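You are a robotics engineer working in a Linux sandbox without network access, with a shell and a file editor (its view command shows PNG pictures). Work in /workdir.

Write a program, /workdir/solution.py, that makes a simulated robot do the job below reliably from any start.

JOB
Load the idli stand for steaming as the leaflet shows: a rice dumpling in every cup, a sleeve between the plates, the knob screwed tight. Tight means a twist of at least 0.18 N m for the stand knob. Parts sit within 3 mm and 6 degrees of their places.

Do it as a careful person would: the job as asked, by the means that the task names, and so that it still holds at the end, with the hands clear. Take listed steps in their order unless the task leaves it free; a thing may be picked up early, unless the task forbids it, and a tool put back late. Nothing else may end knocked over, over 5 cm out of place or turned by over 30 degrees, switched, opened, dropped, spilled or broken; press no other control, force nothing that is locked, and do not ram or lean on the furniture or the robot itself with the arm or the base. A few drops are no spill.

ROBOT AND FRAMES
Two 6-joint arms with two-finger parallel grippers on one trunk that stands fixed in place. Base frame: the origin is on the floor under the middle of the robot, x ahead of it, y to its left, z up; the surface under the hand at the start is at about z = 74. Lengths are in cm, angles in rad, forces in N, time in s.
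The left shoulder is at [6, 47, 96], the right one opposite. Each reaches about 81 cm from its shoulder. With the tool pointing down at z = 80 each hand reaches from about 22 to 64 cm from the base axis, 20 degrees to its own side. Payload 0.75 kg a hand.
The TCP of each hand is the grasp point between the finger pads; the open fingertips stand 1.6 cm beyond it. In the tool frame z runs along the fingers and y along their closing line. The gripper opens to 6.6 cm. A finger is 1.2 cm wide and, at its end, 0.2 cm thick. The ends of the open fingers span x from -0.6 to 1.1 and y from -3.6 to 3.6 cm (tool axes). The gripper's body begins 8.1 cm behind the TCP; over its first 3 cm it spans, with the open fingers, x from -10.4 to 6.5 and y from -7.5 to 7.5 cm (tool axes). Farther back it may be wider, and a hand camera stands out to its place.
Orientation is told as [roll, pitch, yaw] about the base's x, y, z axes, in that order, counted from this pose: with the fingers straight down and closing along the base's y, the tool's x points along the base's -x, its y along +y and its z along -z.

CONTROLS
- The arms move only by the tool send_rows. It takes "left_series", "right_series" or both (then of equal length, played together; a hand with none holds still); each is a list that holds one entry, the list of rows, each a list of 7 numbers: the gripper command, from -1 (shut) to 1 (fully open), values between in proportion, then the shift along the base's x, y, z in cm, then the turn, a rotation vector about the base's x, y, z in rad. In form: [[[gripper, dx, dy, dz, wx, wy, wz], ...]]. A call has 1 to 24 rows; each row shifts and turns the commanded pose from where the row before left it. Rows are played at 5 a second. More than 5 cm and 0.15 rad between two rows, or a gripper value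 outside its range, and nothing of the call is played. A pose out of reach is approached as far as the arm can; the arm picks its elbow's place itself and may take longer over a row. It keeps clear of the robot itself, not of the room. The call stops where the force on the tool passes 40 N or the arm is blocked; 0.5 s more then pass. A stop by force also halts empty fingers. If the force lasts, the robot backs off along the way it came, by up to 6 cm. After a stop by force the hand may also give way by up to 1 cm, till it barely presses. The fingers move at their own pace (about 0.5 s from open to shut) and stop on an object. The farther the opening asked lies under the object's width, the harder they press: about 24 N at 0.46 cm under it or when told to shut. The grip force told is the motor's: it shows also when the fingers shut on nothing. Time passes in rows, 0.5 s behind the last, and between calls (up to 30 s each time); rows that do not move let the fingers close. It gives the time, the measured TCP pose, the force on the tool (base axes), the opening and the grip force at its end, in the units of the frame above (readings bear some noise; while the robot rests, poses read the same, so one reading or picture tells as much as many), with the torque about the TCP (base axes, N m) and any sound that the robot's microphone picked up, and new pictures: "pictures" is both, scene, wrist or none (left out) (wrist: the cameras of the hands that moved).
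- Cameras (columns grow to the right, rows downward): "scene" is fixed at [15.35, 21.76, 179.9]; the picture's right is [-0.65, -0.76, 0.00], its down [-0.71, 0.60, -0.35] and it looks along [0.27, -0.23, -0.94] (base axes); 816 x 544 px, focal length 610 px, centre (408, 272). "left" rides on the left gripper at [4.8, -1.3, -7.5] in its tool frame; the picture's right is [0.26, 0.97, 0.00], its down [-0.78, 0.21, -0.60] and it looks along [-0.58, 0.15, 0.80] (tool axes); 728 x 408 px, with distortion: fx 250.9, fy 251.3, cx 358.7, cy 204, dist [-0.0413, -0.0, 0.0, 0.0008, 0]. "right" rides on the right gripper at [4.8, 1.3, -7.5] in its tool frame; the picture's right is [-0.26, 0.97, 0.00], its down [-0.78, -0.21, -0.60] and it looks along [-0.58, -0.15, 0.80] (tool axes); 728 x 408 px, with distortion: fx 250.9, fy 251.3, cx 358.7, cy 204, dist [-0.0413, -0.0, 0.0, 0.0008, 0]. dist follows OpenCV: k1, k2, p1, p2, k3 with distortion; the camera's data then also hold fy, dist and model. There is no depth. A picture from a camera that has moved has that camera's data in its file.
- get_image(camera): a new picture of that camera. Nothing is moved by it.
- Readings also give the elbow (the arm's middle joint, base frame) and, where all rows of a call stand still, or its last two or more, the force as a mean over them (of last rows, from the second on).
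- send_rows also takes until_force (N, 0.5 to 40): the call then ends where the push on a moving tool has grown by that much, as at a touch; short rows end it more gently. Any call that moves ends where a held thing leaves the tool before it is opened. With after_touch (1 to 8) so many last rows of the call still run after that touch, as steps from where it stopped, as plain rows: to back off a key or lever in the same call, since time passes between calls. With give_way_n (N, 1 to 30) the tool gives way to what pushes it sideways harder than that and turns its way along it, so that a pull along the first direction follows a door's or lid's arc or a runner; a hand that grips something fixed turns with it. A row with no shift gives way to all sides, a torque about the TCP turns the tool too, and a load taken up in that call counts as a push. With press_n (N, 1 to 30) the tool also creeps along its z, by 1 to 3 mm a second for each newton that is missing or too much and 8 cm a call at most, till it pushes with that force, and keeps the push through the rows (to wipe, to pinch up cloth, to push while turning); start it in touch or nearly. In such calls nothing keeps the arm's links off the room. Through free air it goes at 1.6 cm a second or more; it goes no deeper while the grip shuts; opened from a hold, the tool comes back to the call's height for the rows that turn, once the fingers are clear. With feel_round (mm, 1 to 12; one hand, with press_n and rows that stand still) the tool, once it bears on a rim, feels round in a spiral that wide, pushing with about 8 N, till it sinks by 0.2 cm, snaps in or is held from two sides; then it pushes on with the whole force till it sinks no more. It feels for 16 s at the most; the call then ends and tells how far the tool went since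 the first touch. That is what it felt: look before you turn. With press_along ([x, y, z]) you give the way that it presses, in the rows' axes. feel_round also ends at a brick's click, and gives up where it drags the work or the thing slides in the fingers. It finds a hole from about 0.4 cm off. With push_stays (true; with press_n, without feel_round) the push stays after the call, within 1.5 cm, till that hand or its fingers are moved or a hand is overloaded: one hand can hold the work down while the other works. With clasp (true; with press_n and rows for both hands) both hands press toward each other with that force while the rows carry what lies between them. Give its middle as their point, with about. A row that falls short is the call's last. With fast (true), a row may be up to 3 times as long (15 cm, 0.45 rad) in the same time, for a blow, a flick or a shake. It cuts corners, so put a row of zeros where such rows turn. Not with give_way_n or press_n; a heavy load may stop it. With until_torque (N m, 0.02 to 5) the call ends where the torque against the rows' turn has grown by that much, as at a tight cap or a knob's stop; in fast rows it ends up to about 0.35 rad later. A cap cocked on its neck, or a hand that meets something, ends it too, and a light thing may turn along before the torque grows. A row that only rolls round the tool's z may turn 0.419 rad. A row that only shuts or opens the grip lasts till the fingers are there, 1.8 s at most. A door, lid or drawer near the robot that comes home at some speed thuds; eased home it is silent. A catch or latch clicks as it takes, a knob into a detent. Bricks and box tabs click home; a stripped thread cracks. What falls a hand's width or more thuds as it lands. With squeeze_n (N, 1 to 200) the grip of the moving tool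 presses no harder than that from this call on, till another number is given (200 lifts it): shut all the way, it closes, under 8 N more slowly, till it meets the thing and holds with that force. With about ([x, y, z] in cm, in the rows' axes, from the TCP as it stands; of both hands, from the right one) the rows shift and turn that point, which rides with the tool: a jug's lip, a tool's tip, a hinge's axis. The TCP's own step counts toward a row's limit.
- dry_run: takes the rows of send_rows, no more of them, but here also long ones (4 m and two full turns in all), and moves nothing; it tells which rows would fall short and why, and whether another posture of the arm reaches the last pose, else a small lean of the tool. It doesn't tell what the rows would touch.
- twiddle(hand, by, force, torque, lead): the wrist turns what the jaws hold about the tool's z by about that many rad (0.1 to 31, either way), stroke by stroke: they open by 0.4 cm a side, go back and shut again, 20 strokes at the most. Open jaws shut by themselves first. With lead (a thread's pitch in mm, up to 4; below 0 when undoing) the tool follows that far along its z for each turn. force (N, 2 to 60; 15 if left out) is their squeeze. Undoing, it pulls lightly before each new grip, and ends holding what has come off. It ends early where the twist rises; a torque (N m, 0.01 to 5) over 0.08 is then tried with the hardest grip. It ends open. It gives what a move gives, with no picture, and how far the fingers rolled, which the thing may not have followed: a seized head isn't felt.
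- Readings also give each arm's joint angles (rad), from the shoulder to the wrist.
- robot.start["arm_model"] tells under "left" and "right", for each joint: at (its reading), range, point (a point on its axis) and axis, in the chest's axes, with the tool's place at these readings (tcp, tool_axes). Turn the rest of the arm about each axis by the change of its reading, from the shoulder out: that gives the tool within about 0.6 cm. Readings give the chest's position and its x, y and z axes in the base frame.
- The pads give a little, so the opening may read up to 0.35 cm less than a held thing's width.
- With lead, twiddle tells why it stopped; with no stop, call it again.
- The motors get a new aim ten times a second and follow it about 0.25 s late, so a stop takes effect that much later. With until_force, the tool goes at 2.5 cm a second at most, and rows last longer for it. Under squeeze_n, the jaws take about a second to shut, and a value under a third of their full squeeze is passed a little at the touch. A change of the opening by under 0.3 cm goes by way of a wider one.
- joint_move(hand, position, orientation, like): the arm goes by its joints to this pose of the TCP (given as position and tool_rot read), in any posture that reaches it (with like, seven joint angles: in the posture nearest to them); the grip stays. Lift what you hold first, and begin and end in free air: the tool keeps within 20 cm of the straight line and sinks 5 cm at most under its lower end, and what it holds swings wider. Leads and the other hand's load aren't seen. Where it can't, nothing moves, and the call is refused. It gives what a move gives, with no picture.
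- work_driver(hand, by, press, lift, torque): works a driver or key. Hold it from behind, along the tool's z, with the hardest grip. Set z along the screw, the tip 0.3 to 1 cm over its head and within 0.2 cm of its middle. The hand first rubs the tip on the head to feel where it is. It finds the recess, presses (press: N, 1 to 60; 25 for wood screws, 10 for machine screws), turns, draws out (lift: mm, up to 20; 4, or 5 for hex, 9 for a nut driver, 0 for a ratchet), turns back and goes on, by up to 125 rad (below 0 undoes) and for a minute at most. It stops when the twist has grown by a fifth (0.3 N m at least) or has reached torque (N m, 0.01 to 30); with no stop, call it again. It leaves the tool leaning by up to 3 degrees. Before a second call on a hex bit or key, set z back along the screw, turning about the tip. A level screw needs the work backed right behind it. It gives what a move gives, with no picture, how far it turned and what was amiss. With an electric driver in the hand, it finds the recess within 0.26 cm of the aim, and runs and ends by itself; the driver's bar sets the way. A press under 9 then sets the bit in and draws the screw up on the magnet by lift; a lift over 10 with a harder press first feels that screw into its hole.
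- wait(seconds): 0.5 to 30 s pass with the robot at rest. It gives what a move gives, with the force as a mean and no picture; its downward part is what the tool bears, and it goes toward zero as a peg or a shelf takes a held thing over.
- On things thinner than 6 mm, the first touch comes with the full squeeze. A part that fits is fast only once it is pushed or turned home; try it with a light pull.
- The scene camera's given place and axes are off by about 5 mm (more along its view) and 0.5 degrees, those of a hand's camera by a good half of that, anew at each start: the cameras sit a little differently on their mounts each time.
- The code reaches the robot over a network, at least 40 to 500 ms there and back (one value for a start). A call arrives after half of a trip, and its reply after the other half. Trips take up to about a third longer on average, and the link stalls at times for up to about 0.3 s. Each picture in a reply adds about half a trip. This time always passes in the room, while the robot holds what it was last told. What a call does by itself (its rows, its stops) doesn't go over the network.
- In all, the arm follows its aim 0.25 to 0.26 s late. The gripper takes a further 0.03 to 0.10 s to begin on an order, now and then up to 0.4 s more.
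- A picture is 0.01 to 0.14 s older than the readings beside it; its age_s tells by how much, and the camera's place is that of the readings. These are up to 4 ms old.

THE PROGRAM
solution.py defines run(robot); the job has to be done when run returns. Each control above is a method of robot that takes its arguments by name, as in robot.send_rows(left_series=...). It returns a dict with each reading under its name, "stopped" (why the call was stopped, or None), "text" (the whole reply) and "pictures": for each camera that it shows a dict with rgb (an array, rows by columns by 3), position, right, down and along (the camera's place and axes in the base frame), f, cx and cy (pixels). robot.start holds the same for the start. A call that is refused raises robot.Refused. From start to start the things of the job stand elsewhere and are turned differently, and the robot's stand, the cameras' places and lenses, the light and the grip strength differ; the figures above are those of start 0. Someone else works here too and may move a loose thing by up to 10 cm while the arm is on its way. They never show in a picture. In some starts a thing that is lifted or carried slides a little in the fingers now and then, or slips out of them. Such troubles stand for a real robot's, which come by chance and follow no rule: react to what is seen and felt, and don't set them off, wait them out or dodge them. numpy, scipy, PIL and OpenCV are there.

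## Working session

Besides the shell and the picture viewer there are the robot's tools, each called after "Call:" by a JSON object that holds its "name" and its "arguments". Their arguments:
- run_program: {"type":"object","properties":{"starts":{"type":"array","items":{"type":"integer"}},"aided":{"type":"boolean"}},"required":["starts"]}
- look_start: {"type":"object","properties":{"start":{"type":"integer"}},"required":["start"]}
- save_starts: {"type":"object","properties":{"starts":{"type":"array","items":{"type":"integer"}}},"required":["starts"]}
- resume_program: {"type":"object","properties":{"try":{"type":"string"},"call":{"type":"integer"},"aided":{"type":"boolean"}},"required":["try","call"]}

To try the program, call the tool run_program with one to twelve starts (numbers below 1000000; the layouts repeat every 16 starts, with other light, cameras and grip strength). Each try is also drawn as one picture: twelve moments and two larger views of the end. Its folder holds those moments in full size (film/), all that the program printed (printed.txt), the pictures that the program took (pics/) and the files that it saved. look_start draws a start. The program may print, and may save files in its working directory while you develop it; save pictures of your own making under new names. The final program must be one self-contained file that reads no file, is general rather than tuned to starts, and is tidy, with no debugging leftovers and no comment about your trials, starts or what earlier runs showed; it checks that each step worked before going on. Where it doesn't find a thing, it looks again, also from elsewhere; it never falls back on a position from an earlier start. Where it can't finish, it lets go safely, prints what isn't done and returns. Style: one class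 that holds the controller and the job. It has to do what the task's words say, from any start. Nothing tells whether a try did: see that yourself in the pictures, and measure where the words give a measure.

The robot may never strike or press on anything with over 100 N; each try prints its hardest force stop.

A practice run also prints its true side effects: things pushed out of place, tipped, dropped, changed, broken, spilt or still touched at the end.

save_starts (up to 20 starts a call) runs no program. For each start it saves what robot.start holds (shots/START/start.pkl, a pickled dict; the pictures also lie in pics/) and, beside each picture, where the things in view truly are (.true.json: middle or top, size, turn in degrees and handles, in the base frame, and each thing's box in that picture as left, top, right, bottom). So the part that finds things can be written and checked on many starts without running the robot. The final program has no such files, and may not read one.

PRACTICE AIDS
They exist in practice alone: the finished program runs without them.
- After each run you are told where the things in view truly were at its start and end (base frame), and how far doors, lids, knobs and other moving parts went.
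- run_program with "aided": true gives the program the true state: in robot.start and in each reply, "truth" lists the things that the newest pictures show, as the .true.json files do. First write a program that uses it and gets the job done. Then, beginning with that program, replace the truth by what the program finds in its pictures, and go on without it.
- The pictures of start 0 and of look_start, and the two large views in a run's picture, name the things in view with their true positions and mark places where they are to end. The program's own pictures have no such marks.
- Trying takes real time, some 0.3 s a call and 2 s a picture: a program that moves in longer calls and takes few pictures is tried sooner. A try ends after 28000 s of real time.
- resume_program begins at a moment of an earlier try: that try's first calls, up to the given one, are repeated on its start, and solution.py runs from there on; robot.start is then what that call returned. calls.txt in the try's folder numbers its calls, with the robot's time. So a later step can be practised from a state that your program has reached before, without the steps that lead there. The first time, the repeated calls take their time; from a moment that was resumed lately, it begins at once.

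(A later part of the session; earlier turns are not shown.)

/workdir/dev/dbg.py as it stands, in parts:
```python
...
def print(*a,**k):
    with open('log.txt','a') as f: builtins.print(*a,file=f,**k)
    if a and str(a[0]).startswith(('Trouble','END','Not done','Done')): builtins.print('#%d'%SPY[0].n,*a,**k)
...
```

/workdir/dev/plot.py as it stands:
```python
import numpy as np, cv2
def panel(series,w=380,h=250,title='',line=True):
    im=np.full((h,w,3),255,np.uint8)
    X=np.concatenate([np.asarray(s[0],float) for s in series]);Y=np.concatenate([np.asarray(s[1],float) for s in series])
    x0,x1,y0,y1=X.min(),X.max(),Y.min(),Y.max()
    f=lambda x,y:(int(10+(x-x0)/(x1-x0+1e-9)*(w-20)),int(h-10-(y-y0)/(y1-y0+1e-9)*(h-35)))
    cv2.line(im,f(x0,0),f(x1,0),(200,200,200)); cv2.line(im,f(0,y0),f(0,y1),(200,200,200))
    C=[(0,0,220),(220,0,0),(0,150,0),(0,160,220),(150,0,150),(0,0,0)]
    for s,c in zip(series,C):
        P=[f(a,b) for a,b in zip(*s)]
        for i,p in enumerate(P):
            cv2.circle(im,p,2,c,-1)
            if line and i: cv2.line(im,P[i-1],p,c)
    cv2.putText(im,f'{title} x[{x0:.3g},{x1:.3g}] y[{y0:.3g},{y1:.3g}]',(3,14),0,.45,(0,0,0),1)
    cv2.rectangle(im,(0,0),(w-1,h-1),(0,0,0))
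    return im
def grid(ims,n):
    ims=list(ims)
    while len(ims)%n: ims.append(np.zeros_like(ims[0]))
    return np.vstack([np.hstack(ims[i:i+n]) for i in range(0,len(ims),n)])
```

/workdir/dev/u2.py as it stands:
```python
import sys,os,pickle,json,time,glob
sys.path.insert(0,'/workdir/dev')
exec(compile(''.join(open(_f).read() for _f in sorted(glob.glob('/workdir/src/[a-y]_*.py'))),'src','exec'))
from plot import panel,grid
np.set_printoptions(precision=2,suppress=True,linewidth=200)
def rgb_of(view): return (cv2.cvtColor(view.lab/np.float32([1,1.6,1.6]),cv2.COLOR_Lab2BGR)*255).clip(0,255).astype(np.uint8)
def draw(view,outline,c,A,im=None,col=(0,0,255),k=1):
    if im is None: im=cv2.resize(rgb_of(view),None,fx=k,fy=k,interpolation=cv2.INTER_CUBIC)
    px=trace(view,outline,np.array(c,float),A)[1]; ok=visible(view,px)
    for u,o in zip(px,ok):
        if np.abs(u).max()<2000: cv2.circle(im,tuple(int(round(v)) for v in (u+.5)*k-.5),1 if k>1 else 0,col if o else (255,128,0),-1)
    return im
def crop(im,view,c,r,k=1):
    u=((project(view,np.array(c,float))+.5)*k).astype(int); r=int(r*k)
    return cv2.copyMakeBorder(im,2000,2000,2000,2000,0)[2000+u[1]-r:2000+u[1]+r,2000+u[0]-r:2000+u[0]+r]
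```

```bash
cd /workdir; for s in 2 6 7; do echo "--- $s"; grep -v "^T " runs/024_start$s/log.txt | cut -c1-330 | head -48; done
```

```text
--- 2
== #28 t=66 drop sleeve
   searched #35 t=84 [ 65.  -18.   74.9] False [('knob', array([ 63.39, -27.61,  74.79]), array([0., 0., 1.])), ('sleeve', array([ 64.22, -12.15,  74.85]), array([0., 0., 1.])), ('sleeve', array([ 63.74, -17.71,  74.83]), array([0., 0., 1.]))] missing [0, 0, 0, 0, 0]
    #38 sleeve [ 63.74 -17.71  74.83] ('d', [0.0, -0.04, -0.1], 'q 0.86 seen 1.00', [-0.1, -0.1, -0.0])
   took t=98.5 sleeve [ 63.75 -17.75  74.73] yaw 72 tilt 42 w 1.99 [(64.4, -12.3, 75.8, 86.0, 0), (63.9, -17.8, 78.6, 5.0, 1)]
  #46 send_rows None ['heard: thud']
DROP sleeve [ 42.66 -16.46  89.67]
== #47 t=107 recover
   searched #60 t=132 [ 42.66 -16.46  89.67] True [('knob', array([ 63.39, -27.61,  74.79]), array([0., 0., 1.])), ('sleeve', array([ 64.22, -12.15,  74.85]), array([0., 0., 1.]))] missing [0, 0, 0, 1, 0]
after recover [('sleeve', array([ 64.22, -12.15,  74.85]), array([0., 0., 1.]))] [('spacer sleeve', [64.4, -12.3, 75.8], 86.0, 0), ('spacer sleeve', [32.1, -16.3, 75.0], 8.0, 90)]
    #63 sleeve [ 64.22 -12.15  74.85] ('d', [0.05, -0.01, -0.18], 'q 0.86 seen 1.00', [-0.0, -0.1, -0.0])
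   took t=153.2 sleeve [ 64.27 -12.17  74.67] yaw 61 tilt 42 w 2.0 [(64.5, -12.3, 78.2, 86.0, 0)]
    #71 sleeve [ 64.26 -12.22  77.  ] ('d', [0.04, 0.07, 0.09], 'q 0.88 seen 0.48', [0.0, 0.3, -0.0])
FETCHED sleeve 153.2 [ 0. -0.  1.] [('spacer sleeve', [64.5, -12.3, 78.2], 86.0, 0), ('spacer sleeve', [32.1, -16.3, 75.0], 8.0, 90)]
   set aside #81 sleeve [ 30. -22.  74.] [(30.0, -21.9, 74.9, -79.0, 0), (32.1, -16.3, 75.0, 8.0, 90)]
== #81 t=174 drop knob
    #85 knob [ 63.39 -27.61  74.79] ('d', [-0.01, -0.0, -0.14], 'q 0.91 seen 1.00', [-0.0, 0.0, -0.0])
   took t=195.1 knob [ 63.38 -27.61  74.65] yaw 15 tilt 15 w 3.01 []
   set aside #102 knob [ 30. -34.  74.] []
    #105 knob [ 30. -34.  74.] None
Trouble the knob is not where it was
== #105 t=219 recover
   searched #119 t=245 [ 30. -34.  74.] True [('sleeve', array([ 30., -22.,  74.]), array([0., 0., 1.])), ('knob', array([ 30.29, -34.07,  73.96]), array([0., 0., 1.]))] missing [0, 0, 0, 1, 0]
after recover [('knob', array([ 30.29, -34.07,  73.96]), array([0., 0., 1.]))] [('spacer sleeve', [30.0, -21.9, 74.9], -79.0, 0), ('spacer sleeve', [32.1, -16.3, 75.0], 8.0, 90)]
    #122 knob [ 30.29 -34.07  73.96] None
Trouble the knob is not where it was
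== #122 t=261 recover
   searched #136 t=287 [ 30.29 -34.07  73.96] True [('sleeve', array([ 30., -22.,  74.]), array([0., 0., 1.]))] missing [0, 0, 0, 1, 1]
after recover [] [('spacer sleeve', [30.0, -21.9, 74.9], -79.0, 0), ('spacer sleeve', [32.1, -16.3, 75.0], 8.0, 90)]
   searched #143 t=313 [ 65.  -18.   74.9] False [('sleeve', array([ 30., -22.,  74.]), array([0., 0., 1.]))] missing [0, 0, 0, 1, 1]
   searched #150 t=328 [63.  -6.  74.9] False [('sleeve', array([ 30., -22.,  74.]), array([0., 0., 1.]))] missing [0, 0, 0, 1, 1]
   searched #157 t=343 [ 63.  -31.   74.9] False [('sleeve', array([ 30., -22.,  74.]), array([0., 0., 1.]))] missing [0, 0, 0, 1, 1]
   searched #164 t=358 [ 65.  -18.   74.9] True [('sleeve', array([ 30., -22.,  74.]), array([0., 0., 1.]))] missing [0, 0, 0, 1, 1]
   searched #171 t=384 [63.  -6.  74.9] True [('sleeve', array([ 30., -22.,  74.]), array([0., 0., 1.]))] missing [0, 0, 0, 1, 1]
   searched #178 t=411 [ 63.  -31.   74.9] True [('sleeve', array([ 30., -22.,  74.]), array([0., 0., 1.]))] missing [0, 0, 0, 1, 1]
   searched #185 t=439 [ 50.  -10.   74.9] True [('sleeve', array([ 30., -22.,  74.]), array([0., 0., 1.]))] missing [0, 0, 0, 1, 1]
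   searched #192 t=468 [ 48.  -28.   74.9] True [('sleeve', array([ 30., -22.,  74.]), array([0., 0., 1.]))] missing [0, 0, 0, 1, 1]
   searched #199 t=497 [ 34.  -17.   74.9] True [('sleeve', array([ 30., -22.,  74.]), array([0., 0., 1.])), ('sleeve', array([ 32.15, -17.2 ,  75.03]), array([-0.13,  0.99, -0.  ]))] missing [0, 0, 0, 0, 1]
   searched #206 t=525 [ 34.  -34.   74.9] True [('sleeve', array([ 30., -22.,  74.]), array([0., 0., 1.])), ('sleeve', array([ 32.15, -17.2 ,  75.03]), array([-0.13,  0.99, -0.  ]))] missing [0, 0, 0, 0, 1]
   searched #213 t=550 [44.   3.  74.9] True [('sleeve', array([ 30., -22.,  74.]), array([0., 0., 1.])), ('sleeve', array([ 32.15, -17.2 ,  75.03]), array([-0.13,  0.99, -0.  ]))] missing [0, 0, 0, 0, 1]
   searched #220 t=573 [60.   5.  74.9] True [('sleeve', array([ 30., -22.,  74.]), array([0., 0., 1.])), ('sleeve', array([ 32.15, -17.2 ,  75.03]), array([-0.13,  0.99, -0.  ]))] missing [0, 0, 0, 0, 1]
   searched #228 t=602 [54.  36.  74.9] True [('sleeve', array([ 30., -22.,  74.]), array([0., 0., 1.])), ('sleeve', array([ 32.15, -17.2 ,  75.03]), array([-0.13,  0.99, -0.  ]))] missing [0, 0, 0, 0, 1]
   searched #235 t=628 [58.  17.  74.9] True [('sleeve', array([ 30., -22.,  74.]), array([0., 0., 1.])), ('sleeve', array([ 32.15, -17.2 ,  75.03]), array([-0.13,  0.99, -0.  ]))] missing [0, 0, 0, 0, 1]
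   searched #242 t=653 [43.  15.  74.9] True [('sleeve', array([ 30., -22.,  74.]), array([0., 0., 1.])), ('sleeve', array([ 32.15, -17.2 ,  75.03]), array([-0.13,  0.99, -0.  ]))] missing [0, 0, 0, 0, 1]
   searched #249 t=676 [33.  22.  74.9] True [('sleeve', array([ 30., -22.,  74.]), array([0., 0., 1.])), ('sleeve', array([ 32.15, -17.2 ,  75.03]), array([-0.13,  0.99, -0.  ]))] missing [0, 0, 0, 0, 1]
   searched #256 t=702 [36.  42.  74.9] True [('sleeve', array([ 30., -22.,  74.]), array([0., 0., 1.])), ('sleeve', array([ 32.15, -17.2 ,  75.03]), array([-0.13,  0.99, -0.  ]))] missing [0, 0, 0, 0, 1]
   searched #263 t=726 [54.  54.  74.9] True [('sleeve', array([ 30., -22.,  74.]), array([0., 0., 1.])), ('sleeve', array([ 32.15, -17.2 ,  75.03]), array([-0.13,  0.99, -0.  ]))] missing [0, 0, 0, 0, 1]
   searched #271 t=753 [31.  -2.  74.9] True [('sleeve', array([ 30., -22.,  74.]), array([0., 0., 1.])), ('sleeve', array([ 32.15, -17.2 ,  75.03]), array([-0.13,  0.99, -0.  ]))] missing [0, 0, 0, 0, 1]
Trouble no knob is to be seen
--- 6
== #28 t=60 drop sleeve
   searched #35 t=75 [ 65.  -18.   74.9] False [('knob', array([ 62.94, -20.6 ,  74.73]), array([0., 0., 1.])), ('sleeve', array([ 64.89, -13.51,  74.81]), array([0., 0., 1.])), ('sleeve', array([64.99, -6.51, 74.82]), array([0., 0., 1.]))] missing [0, 0, 0, 0, 0]
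    #38 sleeve [ 64.89 -13.51  74.81] ('d', [0.0, -0.07, 0.0], 'q 0.89 seen 1.00', [0.0, 0.0, 0.0])
   took t=91.0 sleeve [ 64.9  -13.58  74.81] yaw 60 tilt 42 w 1.99 [(64.9, -6.5, 75.8, 89.0, 0), (64.9, -13.6, 78.8, 86.0, 0)]
  #48 send_rows None ['heard: thud']
DROP sleeve [ 39.93 -15.61  91.34]
== #49 t=98 recover
   searched #62 t=119 [ 39.93 -15.61  91.34] True [('knob', array([ 62.94, -20.6 ,  74.73]), array([0., 0., 1.])), ('sleeve', array([64.99, -6.51, 74.82]), array([0., 0., 1.])), ('sleeve', array([ 41.  , -15.78,  74.96]), array([0., 0., 1.]))] missing [0, 0, 0, 0, 0]
after recover [('sleeve', array([64.99, -6.51, 74.82]), array([0., 0., 1.])), ('sleeve', array([ 41.  , -15.78,  74.96]), array([0., 0., 1.]))] [('spacer sleeve', [64.9, -6.5, 75.8], 89.0, 0), ('spacer sleeve', [40.8, -15.7, 75.8], 85.0, 0)]
    #65 sleeve [ 41.   -15.78  74.96] ('d', [-0.04, 0.08, -0.09], 'q 0.82 seen 1.00', [-0.2, -0.3, -0.0])
   took t=133.2 sleeve [ 40.96 -15.71  74.87] yaw -33 tilt 42 w 1.95 [(40.8, -15.7, 78.8, 83.0, 0)]
    #70 sleeve [ 40.97 -15.7   77.84] ('d', [0.1, -0.11, -0.16], 'q 0.88 seen 0.47', [2.2, 1.8, -0.2])
FETCHED sleeve 133.2 [ 0.03 -0.04  1.  ] [('spacer sleeve', [64.9, -6.5, 75.8], 89.0, 0), ('spacer sleeve', [40.8, -15.7, 78.8], 83.0, 0)]
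   set aside #79 sleeve [ 30. -22.  74.] [(29.9, -21.8, 74.9, 12.0, 0)]
== #79 t=147 drop knob
    #83 knob [ 62.94 -20.6   74.73] ('d', [-0.06, -0.02, -0.08], 'q 0.94 seen 1.00', [-0.2, -0.0, 0.0])
   took t=166.4 knob [ 62.88 -20.62  74.66] yaw 30 tilt 21 w 3.04 []
   set aside #101 knob [ 30. -34.  74.] []
    #104 knob [ 30. -34.  74.] None
Trouble the knob is not where it was
== #104 t=188 recover
   searched #118 t=210 [ 30. -34.  74.] True [('sleeve', array([64.99, -6.51, 74.82]), array([0., 0., 1.])), ('sleeve', array([ 30., -22.,  74.]), array([0., 0., 1.])), ('knob', array([ 30.06, -34.15,  73.85]), array([0., 0., 1.]))] missing [0, 0, 0, 0, 0]
after recover [('knob', array([ 30.06, -34.15,  73.85]), array([0., 0., 1.]))] [('spacer sleeve', [64.9, -6.5, 75.8], 89.0, 0), ('spacer sleeve', [29.9, -21.8, 74.9], 12.0, 0)]
    #121 knob [ 30.06 -34.15  73.85] None
Trouble the knob is not where it was
== #121 t=223 recover
   searched #135 t=245 [ 30.06 -34.15  73.85] True [('sleeve', array([64.99, -6.51, 74.82]), array([0., 0., 1.])), ('sleeve', array([ 30., -22.,  74.]), array([0., 0., 1.]))] missing [0, 0, 0, 0, 1]
after recover [] [('spacer sleeve', [64.9, -6.5, 75.8], 89.0, 0), ('spacer sleeve', [29.9, -21.8, 74.9], 12.0, 0)]
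   searched #142 t=266 [ 65.  -18.   74.9] False [('sleeve', array([64.99, -6.51, 74.82]), array([0., 0., 1.])), ('sleeve', array([ 30., -22.,  74.]), array([0., 0., 1.]))] missing [0, 0, 0, 0, 1]
   searched #149 t=277 [63.  -6.  74.9] False [('sleeve', array([64.99, -6.51, 74.82]), array([0., 0., 1.])), ('sleeve', array([ 30., -22.,  74.]), array([0., 0., 1.]))] missing [0, 0, 0, 0, 1]
   searched #156 t=291 [ 63.  -31.   74.9] False [('sleeve', array([64.99, -6.51, 74.82]), array([0., 0., 1.])), ('sleeve', array([ 30., -22.,  74.]), array([0., 0., 1.]))] missing [0, 0, 0, 0, 1]
   searched #163 t=303 [ 65.  -18.   74.9] True [('sleeve', array([64.99, -6.51, 74.82]), array([0., 0., 1.])), ('sleeve', array([ 30., -22.,  74.]), array([0., 0., 1.]))] missing [0, 0, 0, 0, 1]
   searched #170 t=323 [63.  -6.  74.9] True [('sleeve', array([64.99, -6.51, 74.82]), array([0., 0., 1.])), ('sleeve', array([ 30., -22.,  74.]), array([0., 0., 1.]))] missing [0, 0, 0, 0, 1]
   searched #177 t=345 [ 63.  -31.   74.9] True [('sleeve', array([64.99, -6.51, 74.82]), array([0., 0., 1.])), ('sleeve', array([ 30., -22.,  74.]), array([0., 0., 1.]))] missing [0, 0, 0, 0, 1]
   searched #184 t=368 [ 50.  -10.   74.9] True [('sleeve', array([64.99, -6.51, 74.82]), array([0., 0., 1.])), ('sleeve', array([ 30., -22.,  74.]), array([0., 0., 1.]))] missing [0, 0, 0, 0, 1]
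   searched #191 t=389 [ 48.  -28.   74.9] True [('sleeve', array([64.99, -6.51, 74.82]), array([0., 0., 1.])), ('sleeve', array([ 30., -22.,  74.]), array([0., 0., 1.]))] missing [0, 0, 0, 0, 1]
   searched #198 t=411 [ 34.  -17.   74.9] True [('sleeve', array([64.99, -6.51, 74.82]), array([0., 0., 1.])), ('sleeve', array([ 30., -22.,  74.]), array([0., 0., 1.]))] missing [0, 0, 0, 0, 1]
   searched #205 t=432 [ 34.  -34.   74.9] True [('sleeve', array([64.99, -6.51, 74.82]), array([0., 0., 1.])), ('sleeve', array([ 30., -22.,  74.]), array([0., 0., 1.]))] missing [0, 0, 0, 0, 1]
   searched #212 t=456 [44.   3.  74.9] True [('sleeve', array([64.99, -6.51, 74.82]), array([0., 0., 1.])), ('sleeve', array([ 30., -22.,  74.]), array([0., 0., 1.]))] missing [0, 0, 0, 0, 1]
   searched #219 t=477 [60.   5.  74.9] True [('sleeve', array([64.99, -6.51, 74.82]), array([0., 0., 1.])), ('sleeve', array([ 30., -22.,  74.]), array([0., 0., 1.]))] missing [0, 0, 0, 0, 1]
   searched #227 t=504 [54.  36.  74.9] True [('sleeve', array([64.99, -6.51, 74.82]), array([0., 0., 1.])), ('sleeve', array([ 30., -22.,  74.]), array([0., 0., 1.]))] missing [0, 0, 0, 0, 1]
   searched #234 t=527 [58.  17.  74.9] True [('sleeve', array([64.99, -6.51, 74.82]), array([0., 0., 1.])), ('sleeve', array([ 30., -22.,  74.]), array([0., 0., 1.]))] missing [0, 0, 0, 0, 1]
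   searched #241 t=549 [43.  15.  74.9] True [('sleeve', array([64.99, -6.51, 74.82]), array([0., 0., 1.])), ('sleeve', array([ 30., -22.,  74.]), array([0., 0., 1.]))] missing [0, 0, 0, 0, 1]
   searched #248 t=572 [33.  22.  74.9] True [('sleeve', array([64.99, -6.51, 74.82]), array([0., 0., 1.])), ('sleeve', array([ 30., -22.,  74.]), array([0., 0., 1.]))] missing [0, 0, 0, 0, 1]
   searched #255 t=595 [36.  42.  74.9] True [('sleeve', array([64.99, -6.51, 74.82]), array([0., 0., 1.])), ('sleeve', array([ 30., -22.,  74.]), array([0., 0., 1.]))] missing [0, 0, 0, 0, 1]
   searched #262 t=618 [54.  54.  74.9] True [('sleeve', array([64.99, -6.51, 74.82]), array([0., 0., 1.])), ('sleeve', array([ 30., -22.,  74.]), array([0., 0., 1.]))] missing [0, 0, 0, 0, 1]
   searched #270 t=643 [31.  -2.  74.9] True [('sleeve', array([64.99, -6.51, 74.82]), array([0., 0., 1.])), ('sleeve', array([ 30., -22.,  74.]), array([0., 0., 1.]))] missing [0, 0, 0, 0, 1]
Trouble no knob is to be seen
--- 7
== #28 t=59 drop sleeve
   searched #35 t=73 [ 65.  -18.   74.9] False [('knob', array([ 65.38, -26.08,  74.87]), array([0., 0., 1.])), ('sleeve', array([ 64.34, -10.58,  74.85]), array([0., 0., 1.])), ('sleeve', array([ 63.17, -17.98,  74.85]), array([0., 0., 1.]))] missing [0, 0, 0, 0, 0]
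    #38 sleeve [ 63.17 -17.98  74.85] ('d', [-0.02, 0.03, -0.15], 'q 0.89 seen 1.00', [-0.0, 0.1, 0.0])
   took t=87.2 sleeve [ 63.16 -17.95  74.7 ] yaw -18 tilt 42 w 1.94 [(64.6, -10.3, 75.8, 94.0, 0), (63.4, -17.8, 78.5, -83.0, 1)]
DROP sleeve [ 59.72 -18.    82.25]
== #48 t=96 recover
   searched #62 t=120 [ 59.72 -18.    82.25] True [('knob', array([ 65.38, -26.08,  74.87]), array([0., 0., 1.])), ('sleeve', array([ 64.34, -10.58,  74.85]), array([0., 0., 1.])), ('sleeve', array([ 59.94, -17.98,  74.83]), array([0., 0., 1.]))] missing [0, 0, 0, 0, 0]
after recover [('sleeve', array([ 64.34, -10.58,  74.85]), array([0., 0., 1.])), ('sleeve', array([ 59.94, -17.98,  74.83]), array([0., 0., 1.]))] [('spacer sleeve', [64.6, -10.3, 75.8], 94.0, 0), ('spacer sleeve', [60.2, -17.7, 75.8], 2.0, 0)]
    #65 sleeve [ 59.94 -17.98  74.83] ('d', [-0.09, 0.02, 0.16], 'q 0.74 seen 1.00', [-0.2, -0.0, -0.0])
   took t=135.5 sleeve [ 59.85 -17.96  74.98] yaw -30 tilt 15 w 2.07 [(60.2, -17.7, 78.6, 2.0, 0)]
   set aside #79 sleeve [ 30. -22.  74.] [(30.5, -21.6, 74.9, -35.0, 0)]
    #83 sleeve [ 30. -22.  74.] ('d', [0.35, 0.15, -0.14], 'q 0.79 seen 1.00', [0.1, -0.0, -0.0])
   took t=165.3 sleeve [ 30.35 -21.85  73.86] yaw 136 tilt 42 w 2.07 [(30.5, -21.6, 77.9, -35.0, 0)]
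    #89 sleeve [ 30.32 -21.93  76.85] ('d', [-0.02, 0.09, 0.12], 'q 0.91 seen 0.47', [0.2, 0.7, -0.2])
FETCHED sleeve 165.3 [ 0.01 -0.    1.  ] [('spacer sleeve', [64.6, -10.3, 75.8], 94.0, 0), ('spacer sleeve', [30.5, -21.6, 77.9], -35.0, 0)]
   set aside #100 sleeve [ 30. -22.  74.] [(30.5, -21.7, 74.9, 86.0, 0)]
== #100 t=186 drop knob
    #104 knob [ 65.38 -26.08  74.87] ('d', [0.01, -0.01, -0.2], 'q 0.93 seen 1.00', [0.0, 0.1, -0.0])
   took t=200.2 knob [ 65.39 -26.09  74.68] yaw 15 tilt 21 w 3.02 []
   set aside #117 knob [ 30. -34.  74.] []
    #120 knob [ 30. -34.  74.] None
Trouble the knob is not where it was
== #120 t=219 recover
   searched #134 t=241 [ 30. -34.  74.] True [('sleeve', array([ 64.34, -10.58,  74.85]), array([0., 0., 1.])), ('sleeve', array([ 30., -22.,  74.]), array([0., 0., 1.])), ('knob', array([ 30.24, -33.96,  73.95]), array([0., 0., 1.]))] missing [0, 0, 0, 0, 0]
after recover [('knob', array([ 30.24, -33.96,  73.95]), array([0., 0., 1.]))] [('spacer sleeve', [64.6, -10.3, 75.8], 94.0, 0), ('spacer sleeve', [30.5, -21.7, 74.9], 86.0, 0)]
    #137 knob [ 30.24 -33.96  73.95] None
Trouble the knob is not where it was
== #137 t=253 recover
   searched #151 t=275 [ 30.24 -33.96  73.95] True [('sleeve', array([ 64.34, -10.58,  74.85]), array([0., 0., 1.])), ('sleeve', array([ 30., -22.,  74.]), array([0., 0., 1.]))] missing [0, 0, 0, 0, 1]
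after recover [] [('spacer sleeve', [64.6, -10.3, 75.8], 94.0, 0), ('spacer sleeve', [30.5, -21.7, 74.9], 86.0, 0)]
   searched #158 t=295 [ 65.  -18.   74.9] False [('sleeve', array([ 64.34, -10.58,  74.85]), array([0., 0., 1.])), ('sleeve', array([ 30., -22.,  74.]), array([0., 0., 1.]))] missing [0, 0, 0, 0, 1]
   searched #165 t=306 [63.  -6.  74.9] False [('sleeve', array([ 64.34, -10.58,  74.85]), array([0., 0., 1.])), ('sleeve', array([ 30., -22.,  74.]), array([0., 0., 1.]))] missing [0, 0, 0, 0, 1]
   searched #172 t=319 [ 63.  -31.   74.9] False [('sleeve', array([ 64.34, -10.58,  74.85]), array([0., 0., 1.])), ('sleeve', array([ 30., -22.,  74.]), array([0., 0., 1.]))] missing [0, 0, 0, 0, 1]
   searched #179 t=332 [ 65.  -18.   74.9] True [('sleeve', array([ 64.34, -10.58,  74.85]), array([0., 0., 1.])), ('sleeve', array([ 30., -22.,  74.]), array([0., 0., 1.]))] missing [0, 0, 0, 0, 1]
   searched #186 t=351 [63.  -6.  74.9] True [('sleeve', array([ 64.34, -10.58,  74.85]), array([0., 0., 1.])), ('sleeve', array([ 30., -22.,  74.]), array([0., 0., 1.]))] missing [0, 0, 0, 0, 1]
   searched #193 t=372 [ 63.  -31.   74.9] True [('sleeve', array([ 64.34, -10.58,  74.85]), array([0., 0., 1.])), ('sleeve', array([ 30., -22.,  74.]), array([0., 0., 1.]))] missing [0, 0, 0, 0, 1]
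   searched #200 t=394 [ 50.  -10.   74.9] True [('sleeve', array([ 64.34, -10.58,  74.85]), array([0., 0., 1.])), ('sleeve', array([ 30., -22.,  74.]), array([0., 0., 1.]))] missing [0, 0, 0, 0, 1]
   searched #207 t=416 [ 48.  -28.   74.9] True [('sleeve', array([ 64.34, -10.58,  74.85]), array([0., 0., 1.])), ('sleeve', array([ 30., -22.,  74.]), array([0., 0., 1.]))] missing [0, 0, 0, 0, 1]
   searched #214 t=439 [ 34.  -17.   74.9] True [('sleeve', array([ 64.34, -10.58,  74.85]), array([0., 0., 1.])), ('sleeve', array([ 30., -22.,  74.]), array([0., 0., 1.]))] missing [0, 0, 0, 0, 1]
   searched #221 t=460 [ 34.  -34.   74.9] True [('sleeve', array([ 64.34, -10.58,  74.85]), array([0., 0., 1.])), ('sleeve', array([ 30., -22.,  74.]), array([0., 0., 1.]))] missing [0, 0, 0, 0, 1]
   searched #228 t=484 [44.   3.  74.9] True [('sleeve', array([ 64.34, -10.58,  74.85]), array([0., 0., 1.])), ('sleeve', array([ 30., -22.,  74.]), array([0., 0., 1.]))] missing [0, 0, 0, 0, 1]
   searched #235 t=505 [60.   5.  74.9] True [('sleeve', array([ 64.34, -10.58,  74.85]), array([0., 0., 1.])), ('sleeve', array([ 30., -22.,  74.]), array([0., 0., 1.]))] missing [0, 0, 0, 0, 1]
   searched #243 t=531 [54.  36.  74.9] True [('sleeve', array([ 64.34, -10.58,  74.85]), array([0., 0., 1.])), ('sleeve', array([ 30., -22.,  74.]), array([0., 0., 1.]))] missing [0, 0, 0, 0, 1]
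   searched #250 t=555 [58.  17.  74.9] True [('sleeve', array([ 64.34, -10.58,  74.85]), array([0., 0., 1.])), ('sleeve', array([ 30., -22.,  74.]), array([0., 0., 1.]))] missing [0, 0, 0, 0, 1]
   searched #257 t=577 [43.  15.  74.9] True [('sleeve', array([ 64.34, -10.58,  74.85]), array([0., 0., 1.])), ('sleeve', array([ 30., -22.,  74.]), array([0., 0., 1.]))] missing [0, 0, 0, 0, 1]
   searched #264 t=599 [33.  22.  74.9] True [('sleeve', array([ 64.34, -10.58,  74.85]), array([0., 0., 1.])), ('sleeve', array([ 30., -22.,  74.]), array([0., 0., 1.]))] missing [0, 0, 0, 0, 1]
   searched #271 t=622 [36.  42.  74.9] True [('sleeve', array([ 64.34, -10.58,  74.85]), array([0., 0., 1.])), ('sleeve', array([ 30., -22.,  74.]), array([0., 0., 1.]))] missing [0, 0, 0, 0, 1]
   searched #278 t=643 [54.  54.  74.9] True [('sleeve', array([ 64.34, -10.58,  74.85]), array([0., 0., 1.])), ('sleeve', array([ 30., -22.,  74.]), array([0., 0., 1.]))] missing [0, 0, 0, 0, 1]
```

```bash
cd /workdir && cat dev/show.py; python3 dev/show.py runs/024_start6 104,121,83,101 1 2>&1 | tail -3
```

```text
import sys; sys.path.insert(0,'/workdir/dev')
from u2 import *
import u2
PARTS={p.name:p for p in (STAND,PLATE,DUMPLING,SLEEVE,KNOB)}
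def load(run):
    V,F=pickle.load(open(f'/workdir/runs/{run}/fits.pkl','rb')); return V,F
def view_of(V,n,hidden=None):
    pic,pos,ax=V[n]; pic=dict(pic,rgb=cv2.imdecode(pic['png'],1)); v=make_view(pic,pos,ax)
    if hidden is not None: v.hidden=np.unpackbits(hidden)[:v.hidden.size].reshape(v.hidden.shape)
    return v
def overlay(V,F,n,k=1,r=None):
    fs=[f for f in F if f[0]==n]; v=view_of(V,n); im=cv2.resize(rgb_of(v),None,fx=k,fy=k,interpolation=cv2.INTER_CUBIC); im=(255*(im/255.)**.8).astype(np.uint8); c=None
    for _,name,guess,f,hid,extra in fs:
        v=view_of(V,n,hid)
        ol=(lambda eye:flanks(ROD_RADIUS,extra-ROD_TOP+.3,-.1,40,eye)) if name=='rod' else PARTS[name].outline
        if f: draw(v,ol,f[0],f[1],im,k=k)
        else: draw(v,ol,guess,EYE,im,col=(0,255,0),k=k)
        c=(f[0] if f else guess)+(0 if name=='rod' else 1)*UP
    if r and c is not None: im=crop(im,v,c,r,k).copy()
    cv2.putText(im,str(n),(4,18),0,.6,(0,255,255),2); return im
if __name__=='__main__':
    V,F=load(sys.argv[1]); ns=[int(a) for a in sys.argv[2].split(',')]; k=float(sys.argv[3]) if len(sys.argv)>3 else 1; r=int(sys.argv[4]) if len(sys.argv)>4 else None
    ims=[overlay(V,F,n,k,r) for n in ns]; h=max(i.shape[0] for i in ims); w=max(i.shape[1] for i in ims)
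    ims=[cv2.copyMakeBorder(i,0,h-i.shape[0],0,w-i.shape[1],0) for i in ims]
    cv2.imwrite('/workdir/dev/a.png',grid(ims,max(1,min(len(ims),1650//w))))
    V,F=pickle.load(open(f'/workdir/runs/{run}/fits.pkl','rb')); return V,F
                    ~~~~^^^^^^^^^^^^^^^^^^^^^^^^^^^^^^^^^^^^^^
FileNotFoundError: [Errno 2] No such file or directory: '/workdir/runs/runs/024_start6/fits.pkl'
```

```bash
cd /workdir && python3 dev/show.py 024_start6 104,121,83,65 1.1 2>&1 | tail -3
```

```text
(no output)
```

View /workdir/dev/a.png

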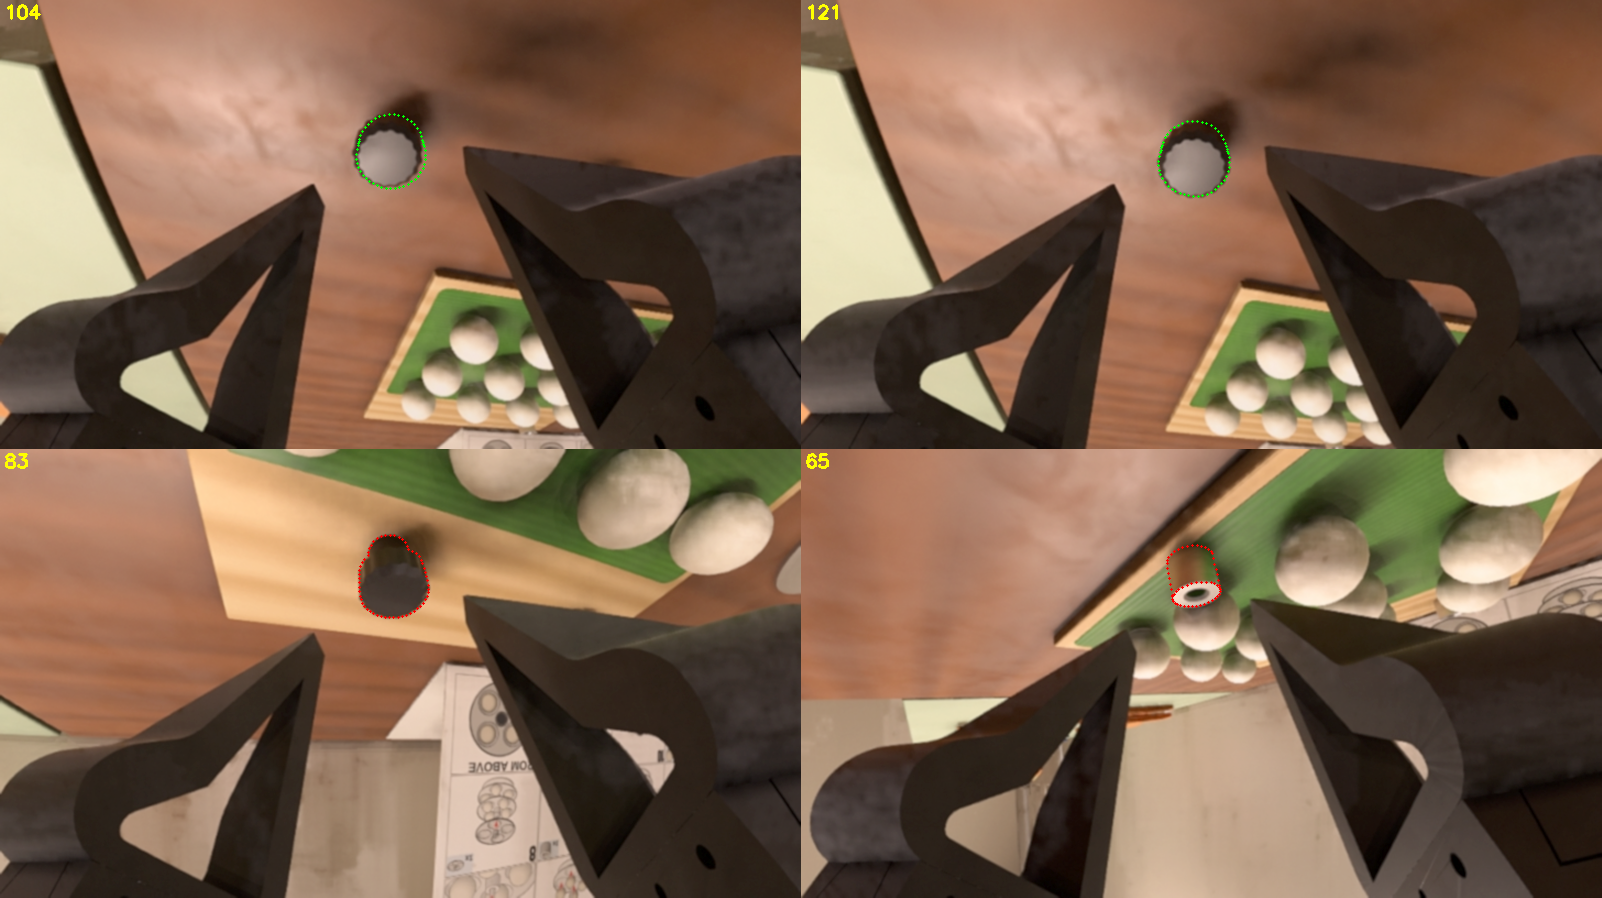

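```bash
cd /workdir && for s in 3 4 5 11 8 9 10; do echo "--- $s"; grep -v "^T " runs/024_start$s/log.txt | sed 's/array(//g; s/, \[0., 0., 1.\])//g; s/spacer //g' | awk '/drop knob/{exit} {print}' | cut -c1-300; done
```

```text
--- 3
== #28 t=61 drop sleeve
   searched #35 t=75 [ 65.  -18.   74.9] False [('knob', [ 67.93, -18.69,  74.75])), ('sleeve', [ 66.29, -11.29,  74.63])), ('sleeve', [65.84, -4.51, 74.84]))] missing [0, 0, 0, 0, 0]
    #38 sleeve [ 66.29 -11.29  74.63] ('d', [-0.21, -0.15, 0.09], 'q 0.89 seen 1.00', [-0.0, -0.2, 0.0])
   took t=91.1 sleeve [ 66.08 -11.44  74.72] yaw 16 tilt 42 w 1.95 [(65.6, -4.4, 75.8, 91.0, 0), (65.7, -11.6, 78.4, 85.0, 1)]
  #49 send_rows None ['heard: thud']
DROP sleeve [ 52.69 -13.06  85.58]
== #50 t=98 recover
   searched #63 t=120 [ 52.69 -13.06  85.58] True [('knob', [ 67.93, -18.69,  74.75])), ('sleeve', [65.84, -4.51, 74.84])), ('sleeve', [ 52.21, -12.93,  74.89]))] missing [0, 0, 0, 0, 0]
after recover [('sleeve', [65.84, -4.51, 74.84])), ('sleeve', [ 52.21, -12.93,  74.89]))] [('sleeve', [65.6, -4.4, 75.8], 91.0, 0), ('sleeve', [51.8, -12.8, 75.8], 112.0, 0)]
    #66 sleeve [ 52.21 -12.93  74.89] None
Trouble the sleeve is not where it was
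== #66 t=130 recover
   searched #80 t=155 [ 52.21 -12.93  74.89] True [('knob', [ 67.93, -18.69,  74.75])), ('sleeve', [65.84, -4.51, 74.84])), ('sleeve', [ 52.21, -12.9 ,  74.88]))] missing [0, 0, 0, 0, 0]
after recover [('sleeve', [65.84, -4.51, 74.84])), ('sleeve', [ 52.21, -12.9 ,  74.88]))] [('sleeve', [65.6, -4.4, 75.8], 91.0, 0), ('sleeve', [51.8, -12.8, 75.8], 112.0, 0)]
    #83 sleeve [ 52.21 -12.9   74.88] None
Trouble the sleeve is not where it was
== #83 t=165 recover
   searched #97 t=189 [ 52.21 -12.9   74.88] True [('knob', [ 67.93, -18.69,  74.75])), ('sleeve', [65.84, -4.51, 74.84]))] missing [0, 0, 0, 1, 0]
after recover [('sleeve', [65.84, -4.51, 74.84]))] [('sleeve', [65.6, -4.4, 75.8], 91.0, 0), ('sleeve', [51.8, -12.8, 75.8], 112.0, 0)]
END ['run', 'fetch', 'put_right'] TypeError("can't multiply sequence by non-int of type 'numpy.bool'")
--- 4
== #28 t=68 drop sleeve
   searched #35 t=85 [ 65.  -18.   74.9] False [('knob', [ 66.15, -26.9 ,  74.9 ])), ('sleeve', [64.08, -8.48, 74.91])), ('sleeve', [ 64.92, -17.44,  74.88]))] missing [0, 0, 0, 0, 0]
    #38 sleeve [ 64.92 -17.44  74.88] ('d', [-0.06, -0.09, 0.01], 'q 0.86 seen 1.00', [-0.1, -0.0, 0.0])
   took t=100.7 sleeve [ 64.86 -17.53  74.88] yaw 72 tilt 42 w 1.92 [(63.9, -8.6, 75.8, 133.0, 0), (64.8, -17.6, 78.7, 91.0, 0)]
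  #46 send_rows None ['heard: thud']
DROP sleeve [ 44.09 -16.04  89.41]
== #47 t=110 recover
   searched #60 t=135 [ 44.09 -16.04  89.41] True [('knob', [ 66.15, -26.9 ,  74.9 ])), ('sleeve', [64.08, -8.48, 74.91])), ('sleeve', [ 48.48, -17.84,  75.94]), [-0.89,  0.44, -0.06]))] missing [0, 0, 0, 0, 0]
after recover [('sleeve', [64.08, -8.48, 74.91])), ('sleeve', [ 48.48, -17.84,  75.94]), [-0.89,  0.44, -0.06]))] [('sleeve', [63.9, -8.6, 75.8], 133.0, 0), ('sleeve', [47.6, -17.5, 75.9], -116.0, 90)]
END ['run', 'fetch', 'put_right'] TypeError("can't multiply sequence by non-int of type 'numpy.bool'")
--- 5
== #28 t=60 drop sleeve
   searched #35 t=74 [ 65.  -18.   74.9] False [('knob', [ 62.57, -18.1 ,  74.72])), ('sleeve', [ 64.27, -10.58,  74.85]))] missing [0, 0, 0, 1, 0]
    #38 sleeve [ 64.27 -10.58  74.85] ('d', [-0.05, 0.03, -0.08], 'q 0.86 seen 1.00', [0.1, 0.1, -0.0])
   took t=90.0 sleeve [ 64.22 -10.55  74.76] yaw 62 tilt 42 w 1.96 [(64.3, -3.2, 75.8, 89.0, 0), (64.1, -10.3, 78.2, 88.0, 1)]
  #46 send_rows stopped in row 7 (right hand): the held thing left the tool; the commanded pose is now the measured one ['stopped in row 7 (right hand): the held thing left the tool; the commanded pose is now the measured one']
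   SLIP 92.2 [20.63, 25.53, 101.31] [54.4, -13.38, 87.67]
Trouble the right arm was stopped
== #46 t=92 recover
   searched #61 t=116 [ 54.04 -12.41  85.08] True [('knob', [ 62.57, -18.1 ,  74.72])), ('sleeve', [ 59.32, -11.48,  74.85])), ('sleeve', [64.32, -3.84, 74.95]))] missing [0, 0, 0, 0, 0]
after recover [('sleeve', [ 59.32, -11.48,  74.85])), ('sleeve', [64.32, -3.84, 74.95]))] [('sleeve', [64.3, -3.2, 75.8], 89.0, 0), ('sleeve', [59.3, -11.1, 75.8], 85.0, 0)]
END ['run', 'fetch', 'put_right'] TypeError("can't multiply sequence by non-int of type 'numpy.bool'")
--- 11
== #28 t=67 drop sleeve
   searched #35 t=84 [ 65.  -18.   74.9] False [('knob', [ 64.51, -26.89,  74.8 ])), ('sleeve', [ 63.62, -11.5 ,  74.79])), ('sleeve', [ 64.07, -18.42,  74.76]))] missing [0, 0, 0, 0, 0]
    #38 sleeve [ 64.07 -18.42  74.76] None
Trouble the sleeve is not where it was
== #38 t=92 recover
   searched #52 t=120 [ 64.07 -18.42  74.76] True [('knob', [ 64.51, -26.89,  74.8 ])), ('sleeve', [ 63.62, -11.5 ,  74.79])), ('sleeve', [ 60.65, -24.32,  74.81]))] missing [0, 0, 0, 0, 0]
after recover [('sleeve', [ 63.62, -11.5 ,  74.79])), ('sleeve', [ 60.65, -24.32,  74.81]))] [('sleeve', [63.9, -11.0, 75.8], 93.0, 0), ('sleeve', [60.9, -23.9, 75.8], 91.0, 0)]
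    #55 sleeve [ 60.65 -24.32  74.81] ('d', [0.12, -0.0, -0.1], 'q 0.51 seen 1.00', [-0.1, 0.0, -0.0])
   took t=137.3 sleeve [ 60.77 -24.33  74.7 ] yaw -7 tilt 42 w 2.04 [(60.8, -23.9, 78.4, 91.0, 1)]
    #60 sleeve [ 60.54 -24.44  77.17] ('d', [-0.09, 0.04, 0.13], 'q 0.93 seen 0.51', [-0.4, 0.8, 0.2])
FETCHED sleeve 137.3 [0.01 0.01 1.  ] [('sleeve', [63.9, -11.0, 75.8], 93.0, 0), ('sleeve', [60.7, -23.9, 78.3], 91.0, 1)]
   set aside #71 sleeve [ 30. -22.  74.] [(30.4, -21.7, 74.9, -65.0, 0)]
--- 8
== #28 t=70 drop sleeve
   searched #35 t=88 [ 65.  -18.   74.9] False [('knob', [ 63.5 , -30.92,  74.78])), ('sleeve', [ 64.53, -15.55,  74.78])), ('sleeve', [ 64.1 , -22.47,  74.77]))] missing [0, 0, 0, 0, 0]
    #38 sleeve [ 64.53 -15.55  74.78] ('d', [0.1, 0.04, -0.06], 'q 0.89 seen 1.00', [-0.1, -0.0, -0.0])
   took t=103.5 sleeve [ 64.63 -15.5   74.72] yaw 73 tilt 42 w 2.04 [(64.7, -15.6, 78.7, 87.0, 0), (64.4, -22.6, 75.8, 86.0, 0)]
  #46 send_rows None ['heard: thud']
DROP sleeve [ 47.23 -15.46  87.84]
== #47 t=112 recover
   searched #60 t=138 [ 47.23 -15.46  87.84] True [('knob', [ 63.5 , -30.92,  74.78])), ('sleeve', [ 64.1 , -22.47,  74.77])), ('sleeve', [ 46.3, -14.6,  74.9]))] missing [0, 0, 0, 0, 0]
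after recover [('sleeve', [ 64.1 , -22.47,  74.77])), ('sleeve', [ 46.3, -14.6,  74.9]))] [('sleeve', [46.5, -14.7, 75.8], 45.0, 0), ('sleeve', [64.4, -22.6, 75.8], 86.0, 0)]
    #63 sleeve [ 46.3 -14.6  74.9] ('d', [-0.0, 0.07, -0.02], 'q 0.78 seen 1.00', [-0.1, -0.1, -0.0])
   took t=159.1 sleeve [ 46.3  -14.53  74.88] yaw -15 tilt 9 w 1.96 [(46.7, -14.6, 78.8, 53.0, 0)]
   set aside #79 sleeve [ 30. -22.  74.] [(30.2, -22.1, 74.9, -6.0, 0)]
    #83 sleeve [ 30. -22.  74.] ('d', [0.07, -0.06, -0.01], 'q 0.76 seen 1.00', [0.2, 0.1, -0.0])
   took t=194.4 sleeve [ 30.07 -22.06  73.99] yaw 136 tilt 42 w 2.06 [(30.3, -22.1, 77.8, -7.0, 1)]
    #89 sleeve [ 30.11 -22.03  76.9 ] None
    #89 sleeve [ 30.27 -22.18  76.92] ('d', [-0.47, 0.05, -0.4], 'q 0.50 seen 0.61', [-9.0, -7.8, -0.2])
FETCHED sleeve 194.4 [-0.13  0.16  0.98] [('sleeve', [30.3, -22.1, 77.8], -7.0, 1), ('sleeve', [64.4, -22.6, 75.8], 86.0, 0)]
   set aside #100 sleeve [ 30. -22.  74.] [(30.0, -21.7, 74.9, 113.0, 0)]
--- 9
== #28 t=59 drop sleeve
   searched #35 t=73 [ 65.  -18.   74.9] False [('knob', [ 64.62, -26.92,  74.92])), ('sleeve', [ 65.42, -11.22,  74.92])), ('sleeve', [ 65.05, -18.33,  74.94]))] missing [0, 0, 0, 0, 0]
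    #38 sleeve [ 65.05 -18.33  74.94] ('d', [-0.07, -0.05, 0.04], 'q 0.85 seen 1.00', [-0.0, -0.0, -0.0])
   took t=87.0 sleeve [ 64.98 -18.38  74.98] yaw 71 tilt 42 w 1.96 [(65.2, -11.3, 75.8, 88.0, 0), (64.7, -18.3, 78.2, 89.0, 1)]
DROP sleeve [ 51.95 -17.63  85.97]
== #47 t=94 recover
   searched #60 t=115 [ 51.95 -17.63  85.97] True [('knob', [ 64.62, -26.92,  74.92])), ('sleeve', [ 65.42, -11.22,  74.92])), ('sleeve', [ 52.79, -21.2 ,  74.92]))] missing [0, 0, 0, 0, 0]
after recover [('sleeve', [ 65.42, -11.22,  74.92])), ('sleeve', [ 52.79, -21.2 ,  74.92]))] [('sleeve', [65.2, -11.3, 75.8], 88.0, 0), ('sleeve', [52.8, -21.2, 75.8], 138.0, 0)]
    #63 sleeve [ 52.79 -21.2   74.92] ('d', [-0.11, -0.05, 0.07], 'q 0.72 seen 1.00', [-0.1, -0.1, -0.0])
   took t=129.2 sleeve [ 52.68 -21.25  74.99] yaw 15 tilt 9 w 2.0 [(52.7, -21.2, 78.6, 137.0, 0)]
   set aside #77 sleeve [ 30. -22.  74.] [(30.3, -21.6, 74.9, -79.0, 0)]
    #80 sleeve [ 30. -22.  74.] ('d', [0.3, 0.39, -0.1], 'q 0.78 seen 1.00', [-0.2, 0.1, 0.0])
   took t=154.2 sleeve [ 30.3  -21.61  73.9 ] yaw 136 tilt 42 w 2.04 [(30.4, -21.6, 78.0, -79.0, 0)]
    #85 sleeve [ 30.41 -21.49  77.04] ('d', [0.02, -0.07, -0.01], 'q 0.88 seen 0.55', [-0.5, -0.1, 0.1])
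FETCHED sleeve 154.2 [-0.    0.01  1.  ] [('sleeve', [65.2, -11.3, 75.8], 88.0, 0), ('sleeve', [30.4, -21.6, 78.0], -79.0, 0)]
   set aside #94 sleeve [ 30. -22.  74.] [(30.0, -22.0, 74.9, -19.0, 0)]
--- 10
== #28 t=61 drop sleeve
   searched #35 t=76 [ 65.  -18.   74.9] False [('knob', [ 64.01, -23.25,  74.79])), ('sleeve', [ 62.7 , -16.21,  74.83])), ('sleeve', [64.21, -7.71, 74.84]))] missing [0, 0, 0, 0, 0]
    #38 sleeve [64.21 -7.71 74.84] ('d', [-0.05, -0.04, -0.09], 'q 0.87 seen 1.00', [-0.0, 0.0, 0.0])
   took t=90.4 sleeve [64.16 -7.75 74.75] yaw 64 tilt 42 w 1.96 [(64.3, -7.8, 78.4, 89.0, 1), (62.9, -16.2, 75.8, 174.0, 0)]
  #47 send_rows None ['heard: thud']
DROP sleeve [ 46.91 -11.79  87.98]
== #48 t=98 recover
   searched #61 t=120 [ 46.91 -11.79  87.98] True [('knob', [ 64.01, -23.25,  74.79])), ('sleeve', [ 62.7 , -16.21,  74.83])), ('sleeve', [ 45.97, -10.49,  74.89]))] missing [0, 0, 0, 0, 0]
after recover [('sleeve', [ 62.7 , -16.21,  74.83])), ('sleeve', [ 45.97, -10.49,  74.89]))] [('sleeve', [46.2, -10.4, 75.8], 52.0, 0), ('sleeve', [62.9, -16.2, 75.8], 174.0, 0)]
    #64 sleeve [ 45.97 -10.49  74.89] ('d', [-0.04, -0.0, -0.13], 'q 0.77 seen 1.00', [-0.1, -0.2, -0.0])
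   took t=133.4 sleeve [ 45.93 -10.49  74.77] yaw 30 tilt 3 w 1.91 [(46.0, -10.6, 78.3, 53.0, 1)]
   set aside #77 sleeve [ 30. -22.  74.] [(30.5, -21.7, 74.9, 69.0, 0)]
    #80 sleeve [ 30. -22.  74.] ('d', [0.36, 0.21, -0.08], 'q 0.83 seen 1.00', [0.1, 0.2, -0.0])
   took t=157.9 sleeve [ 30.36 -21.79  73.92] yaw 136 tilt 42 w 1.94 [(30.4, -21.8, 77.8, 69.0, 1)]
    #85 sleeve [ 30.21 -21.93  76.89] ('d', [0.06, 0.03, -0.06], 'q 0.84 seen 0.48', [-0.6, 0.3, 0.0])
FETCHED sleeve 157.9 [0.01 0.01 1.  ] [('sleeve', [30.4, -21.8, 77.9], 69.0, 1), ('sleeve', [62.9, -16.2, 75.8], 174.0, 0)]
   set aside #94 sleeve [ 30. -22.  74.] [(30.1, -21.9, 74.9, 113.0, 0)]
```

```bash
cd /workdir && python3 dev/show.py 024_start3 66,83 2 200 && cp dev/a.png dev/b1.png && python3 dev/show.py 024_start8 83,89 2 200 && cp dev/a.png dev/b2.png && python3 dev/show.py 024_start11 38,55 2 200 && cp dev/a.png dev/b3.png && python3 -c "
import cv2,numpy as np
ims=[cv2.imread('dev/b%d.png'%i) for i in (1,2,3)]; print([i.shape for i in ims])
w=max(i.shape[1] for i in ims); ims=[cv2.copyMakeBorder(i,0,0,0,w-i.shape[1],0) for i in ims]
cv2.imwrite('dev/a.png',np.vstack(ims))"; cat dev/u2.py
```

```text
[(800, 1600, 3), (800, 1600, 3), (800, 1600, 3)]
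import sys,os,pickle,json,time,glob
sys.path.insert(0,'/workdir/dev')
exec(compile(''.join(open(_f).read() for _f in sorted(glob.glob('/workdir/src/[a-y]_*.py'))),'src','exec'))
from plot import panel,grid
np.set_printoptions(precision=2,suppress=True,linewidth=200)
def rgb_of(view): return (cv2.cvtColor(view.lab/np.float32([1,1.6,1.6]),cv2.COLOR_Lab2BGR)*255).clip(0,255).astype(np.uint8)
def draw(view,outline,c,A,im=None,col=(0,0,255),k=1):
    if im is None: im=cv2.resize(rgb_of(view),None,fx=k,fy=k,interpolation=cv2.INTER_CUBIC)
    px=trace(view,outline,np.array(c,float),A)[1]; ok=visible(view,px)
    for u,o in zip(px,ok):
        if np.abs(u).max()<2000: cv2.circle(im,tuple(int(round(v)) for v in (u+.5)*k-.5),1 if k>1 else 0,col if o else (255,128,0),-1)
    return im
def crop(im,view,c,r,k=1):
    u=((project(view,np.array(c,float))+.5)*k).astype(int); r=int(r*k)
    return cv2.copyMakeBorder(im,2000,2000,2000,2000,0)[2000+u[1]-r:2000+u[1]+r,2000+u[0]-r:2000+u[0]+r]
```

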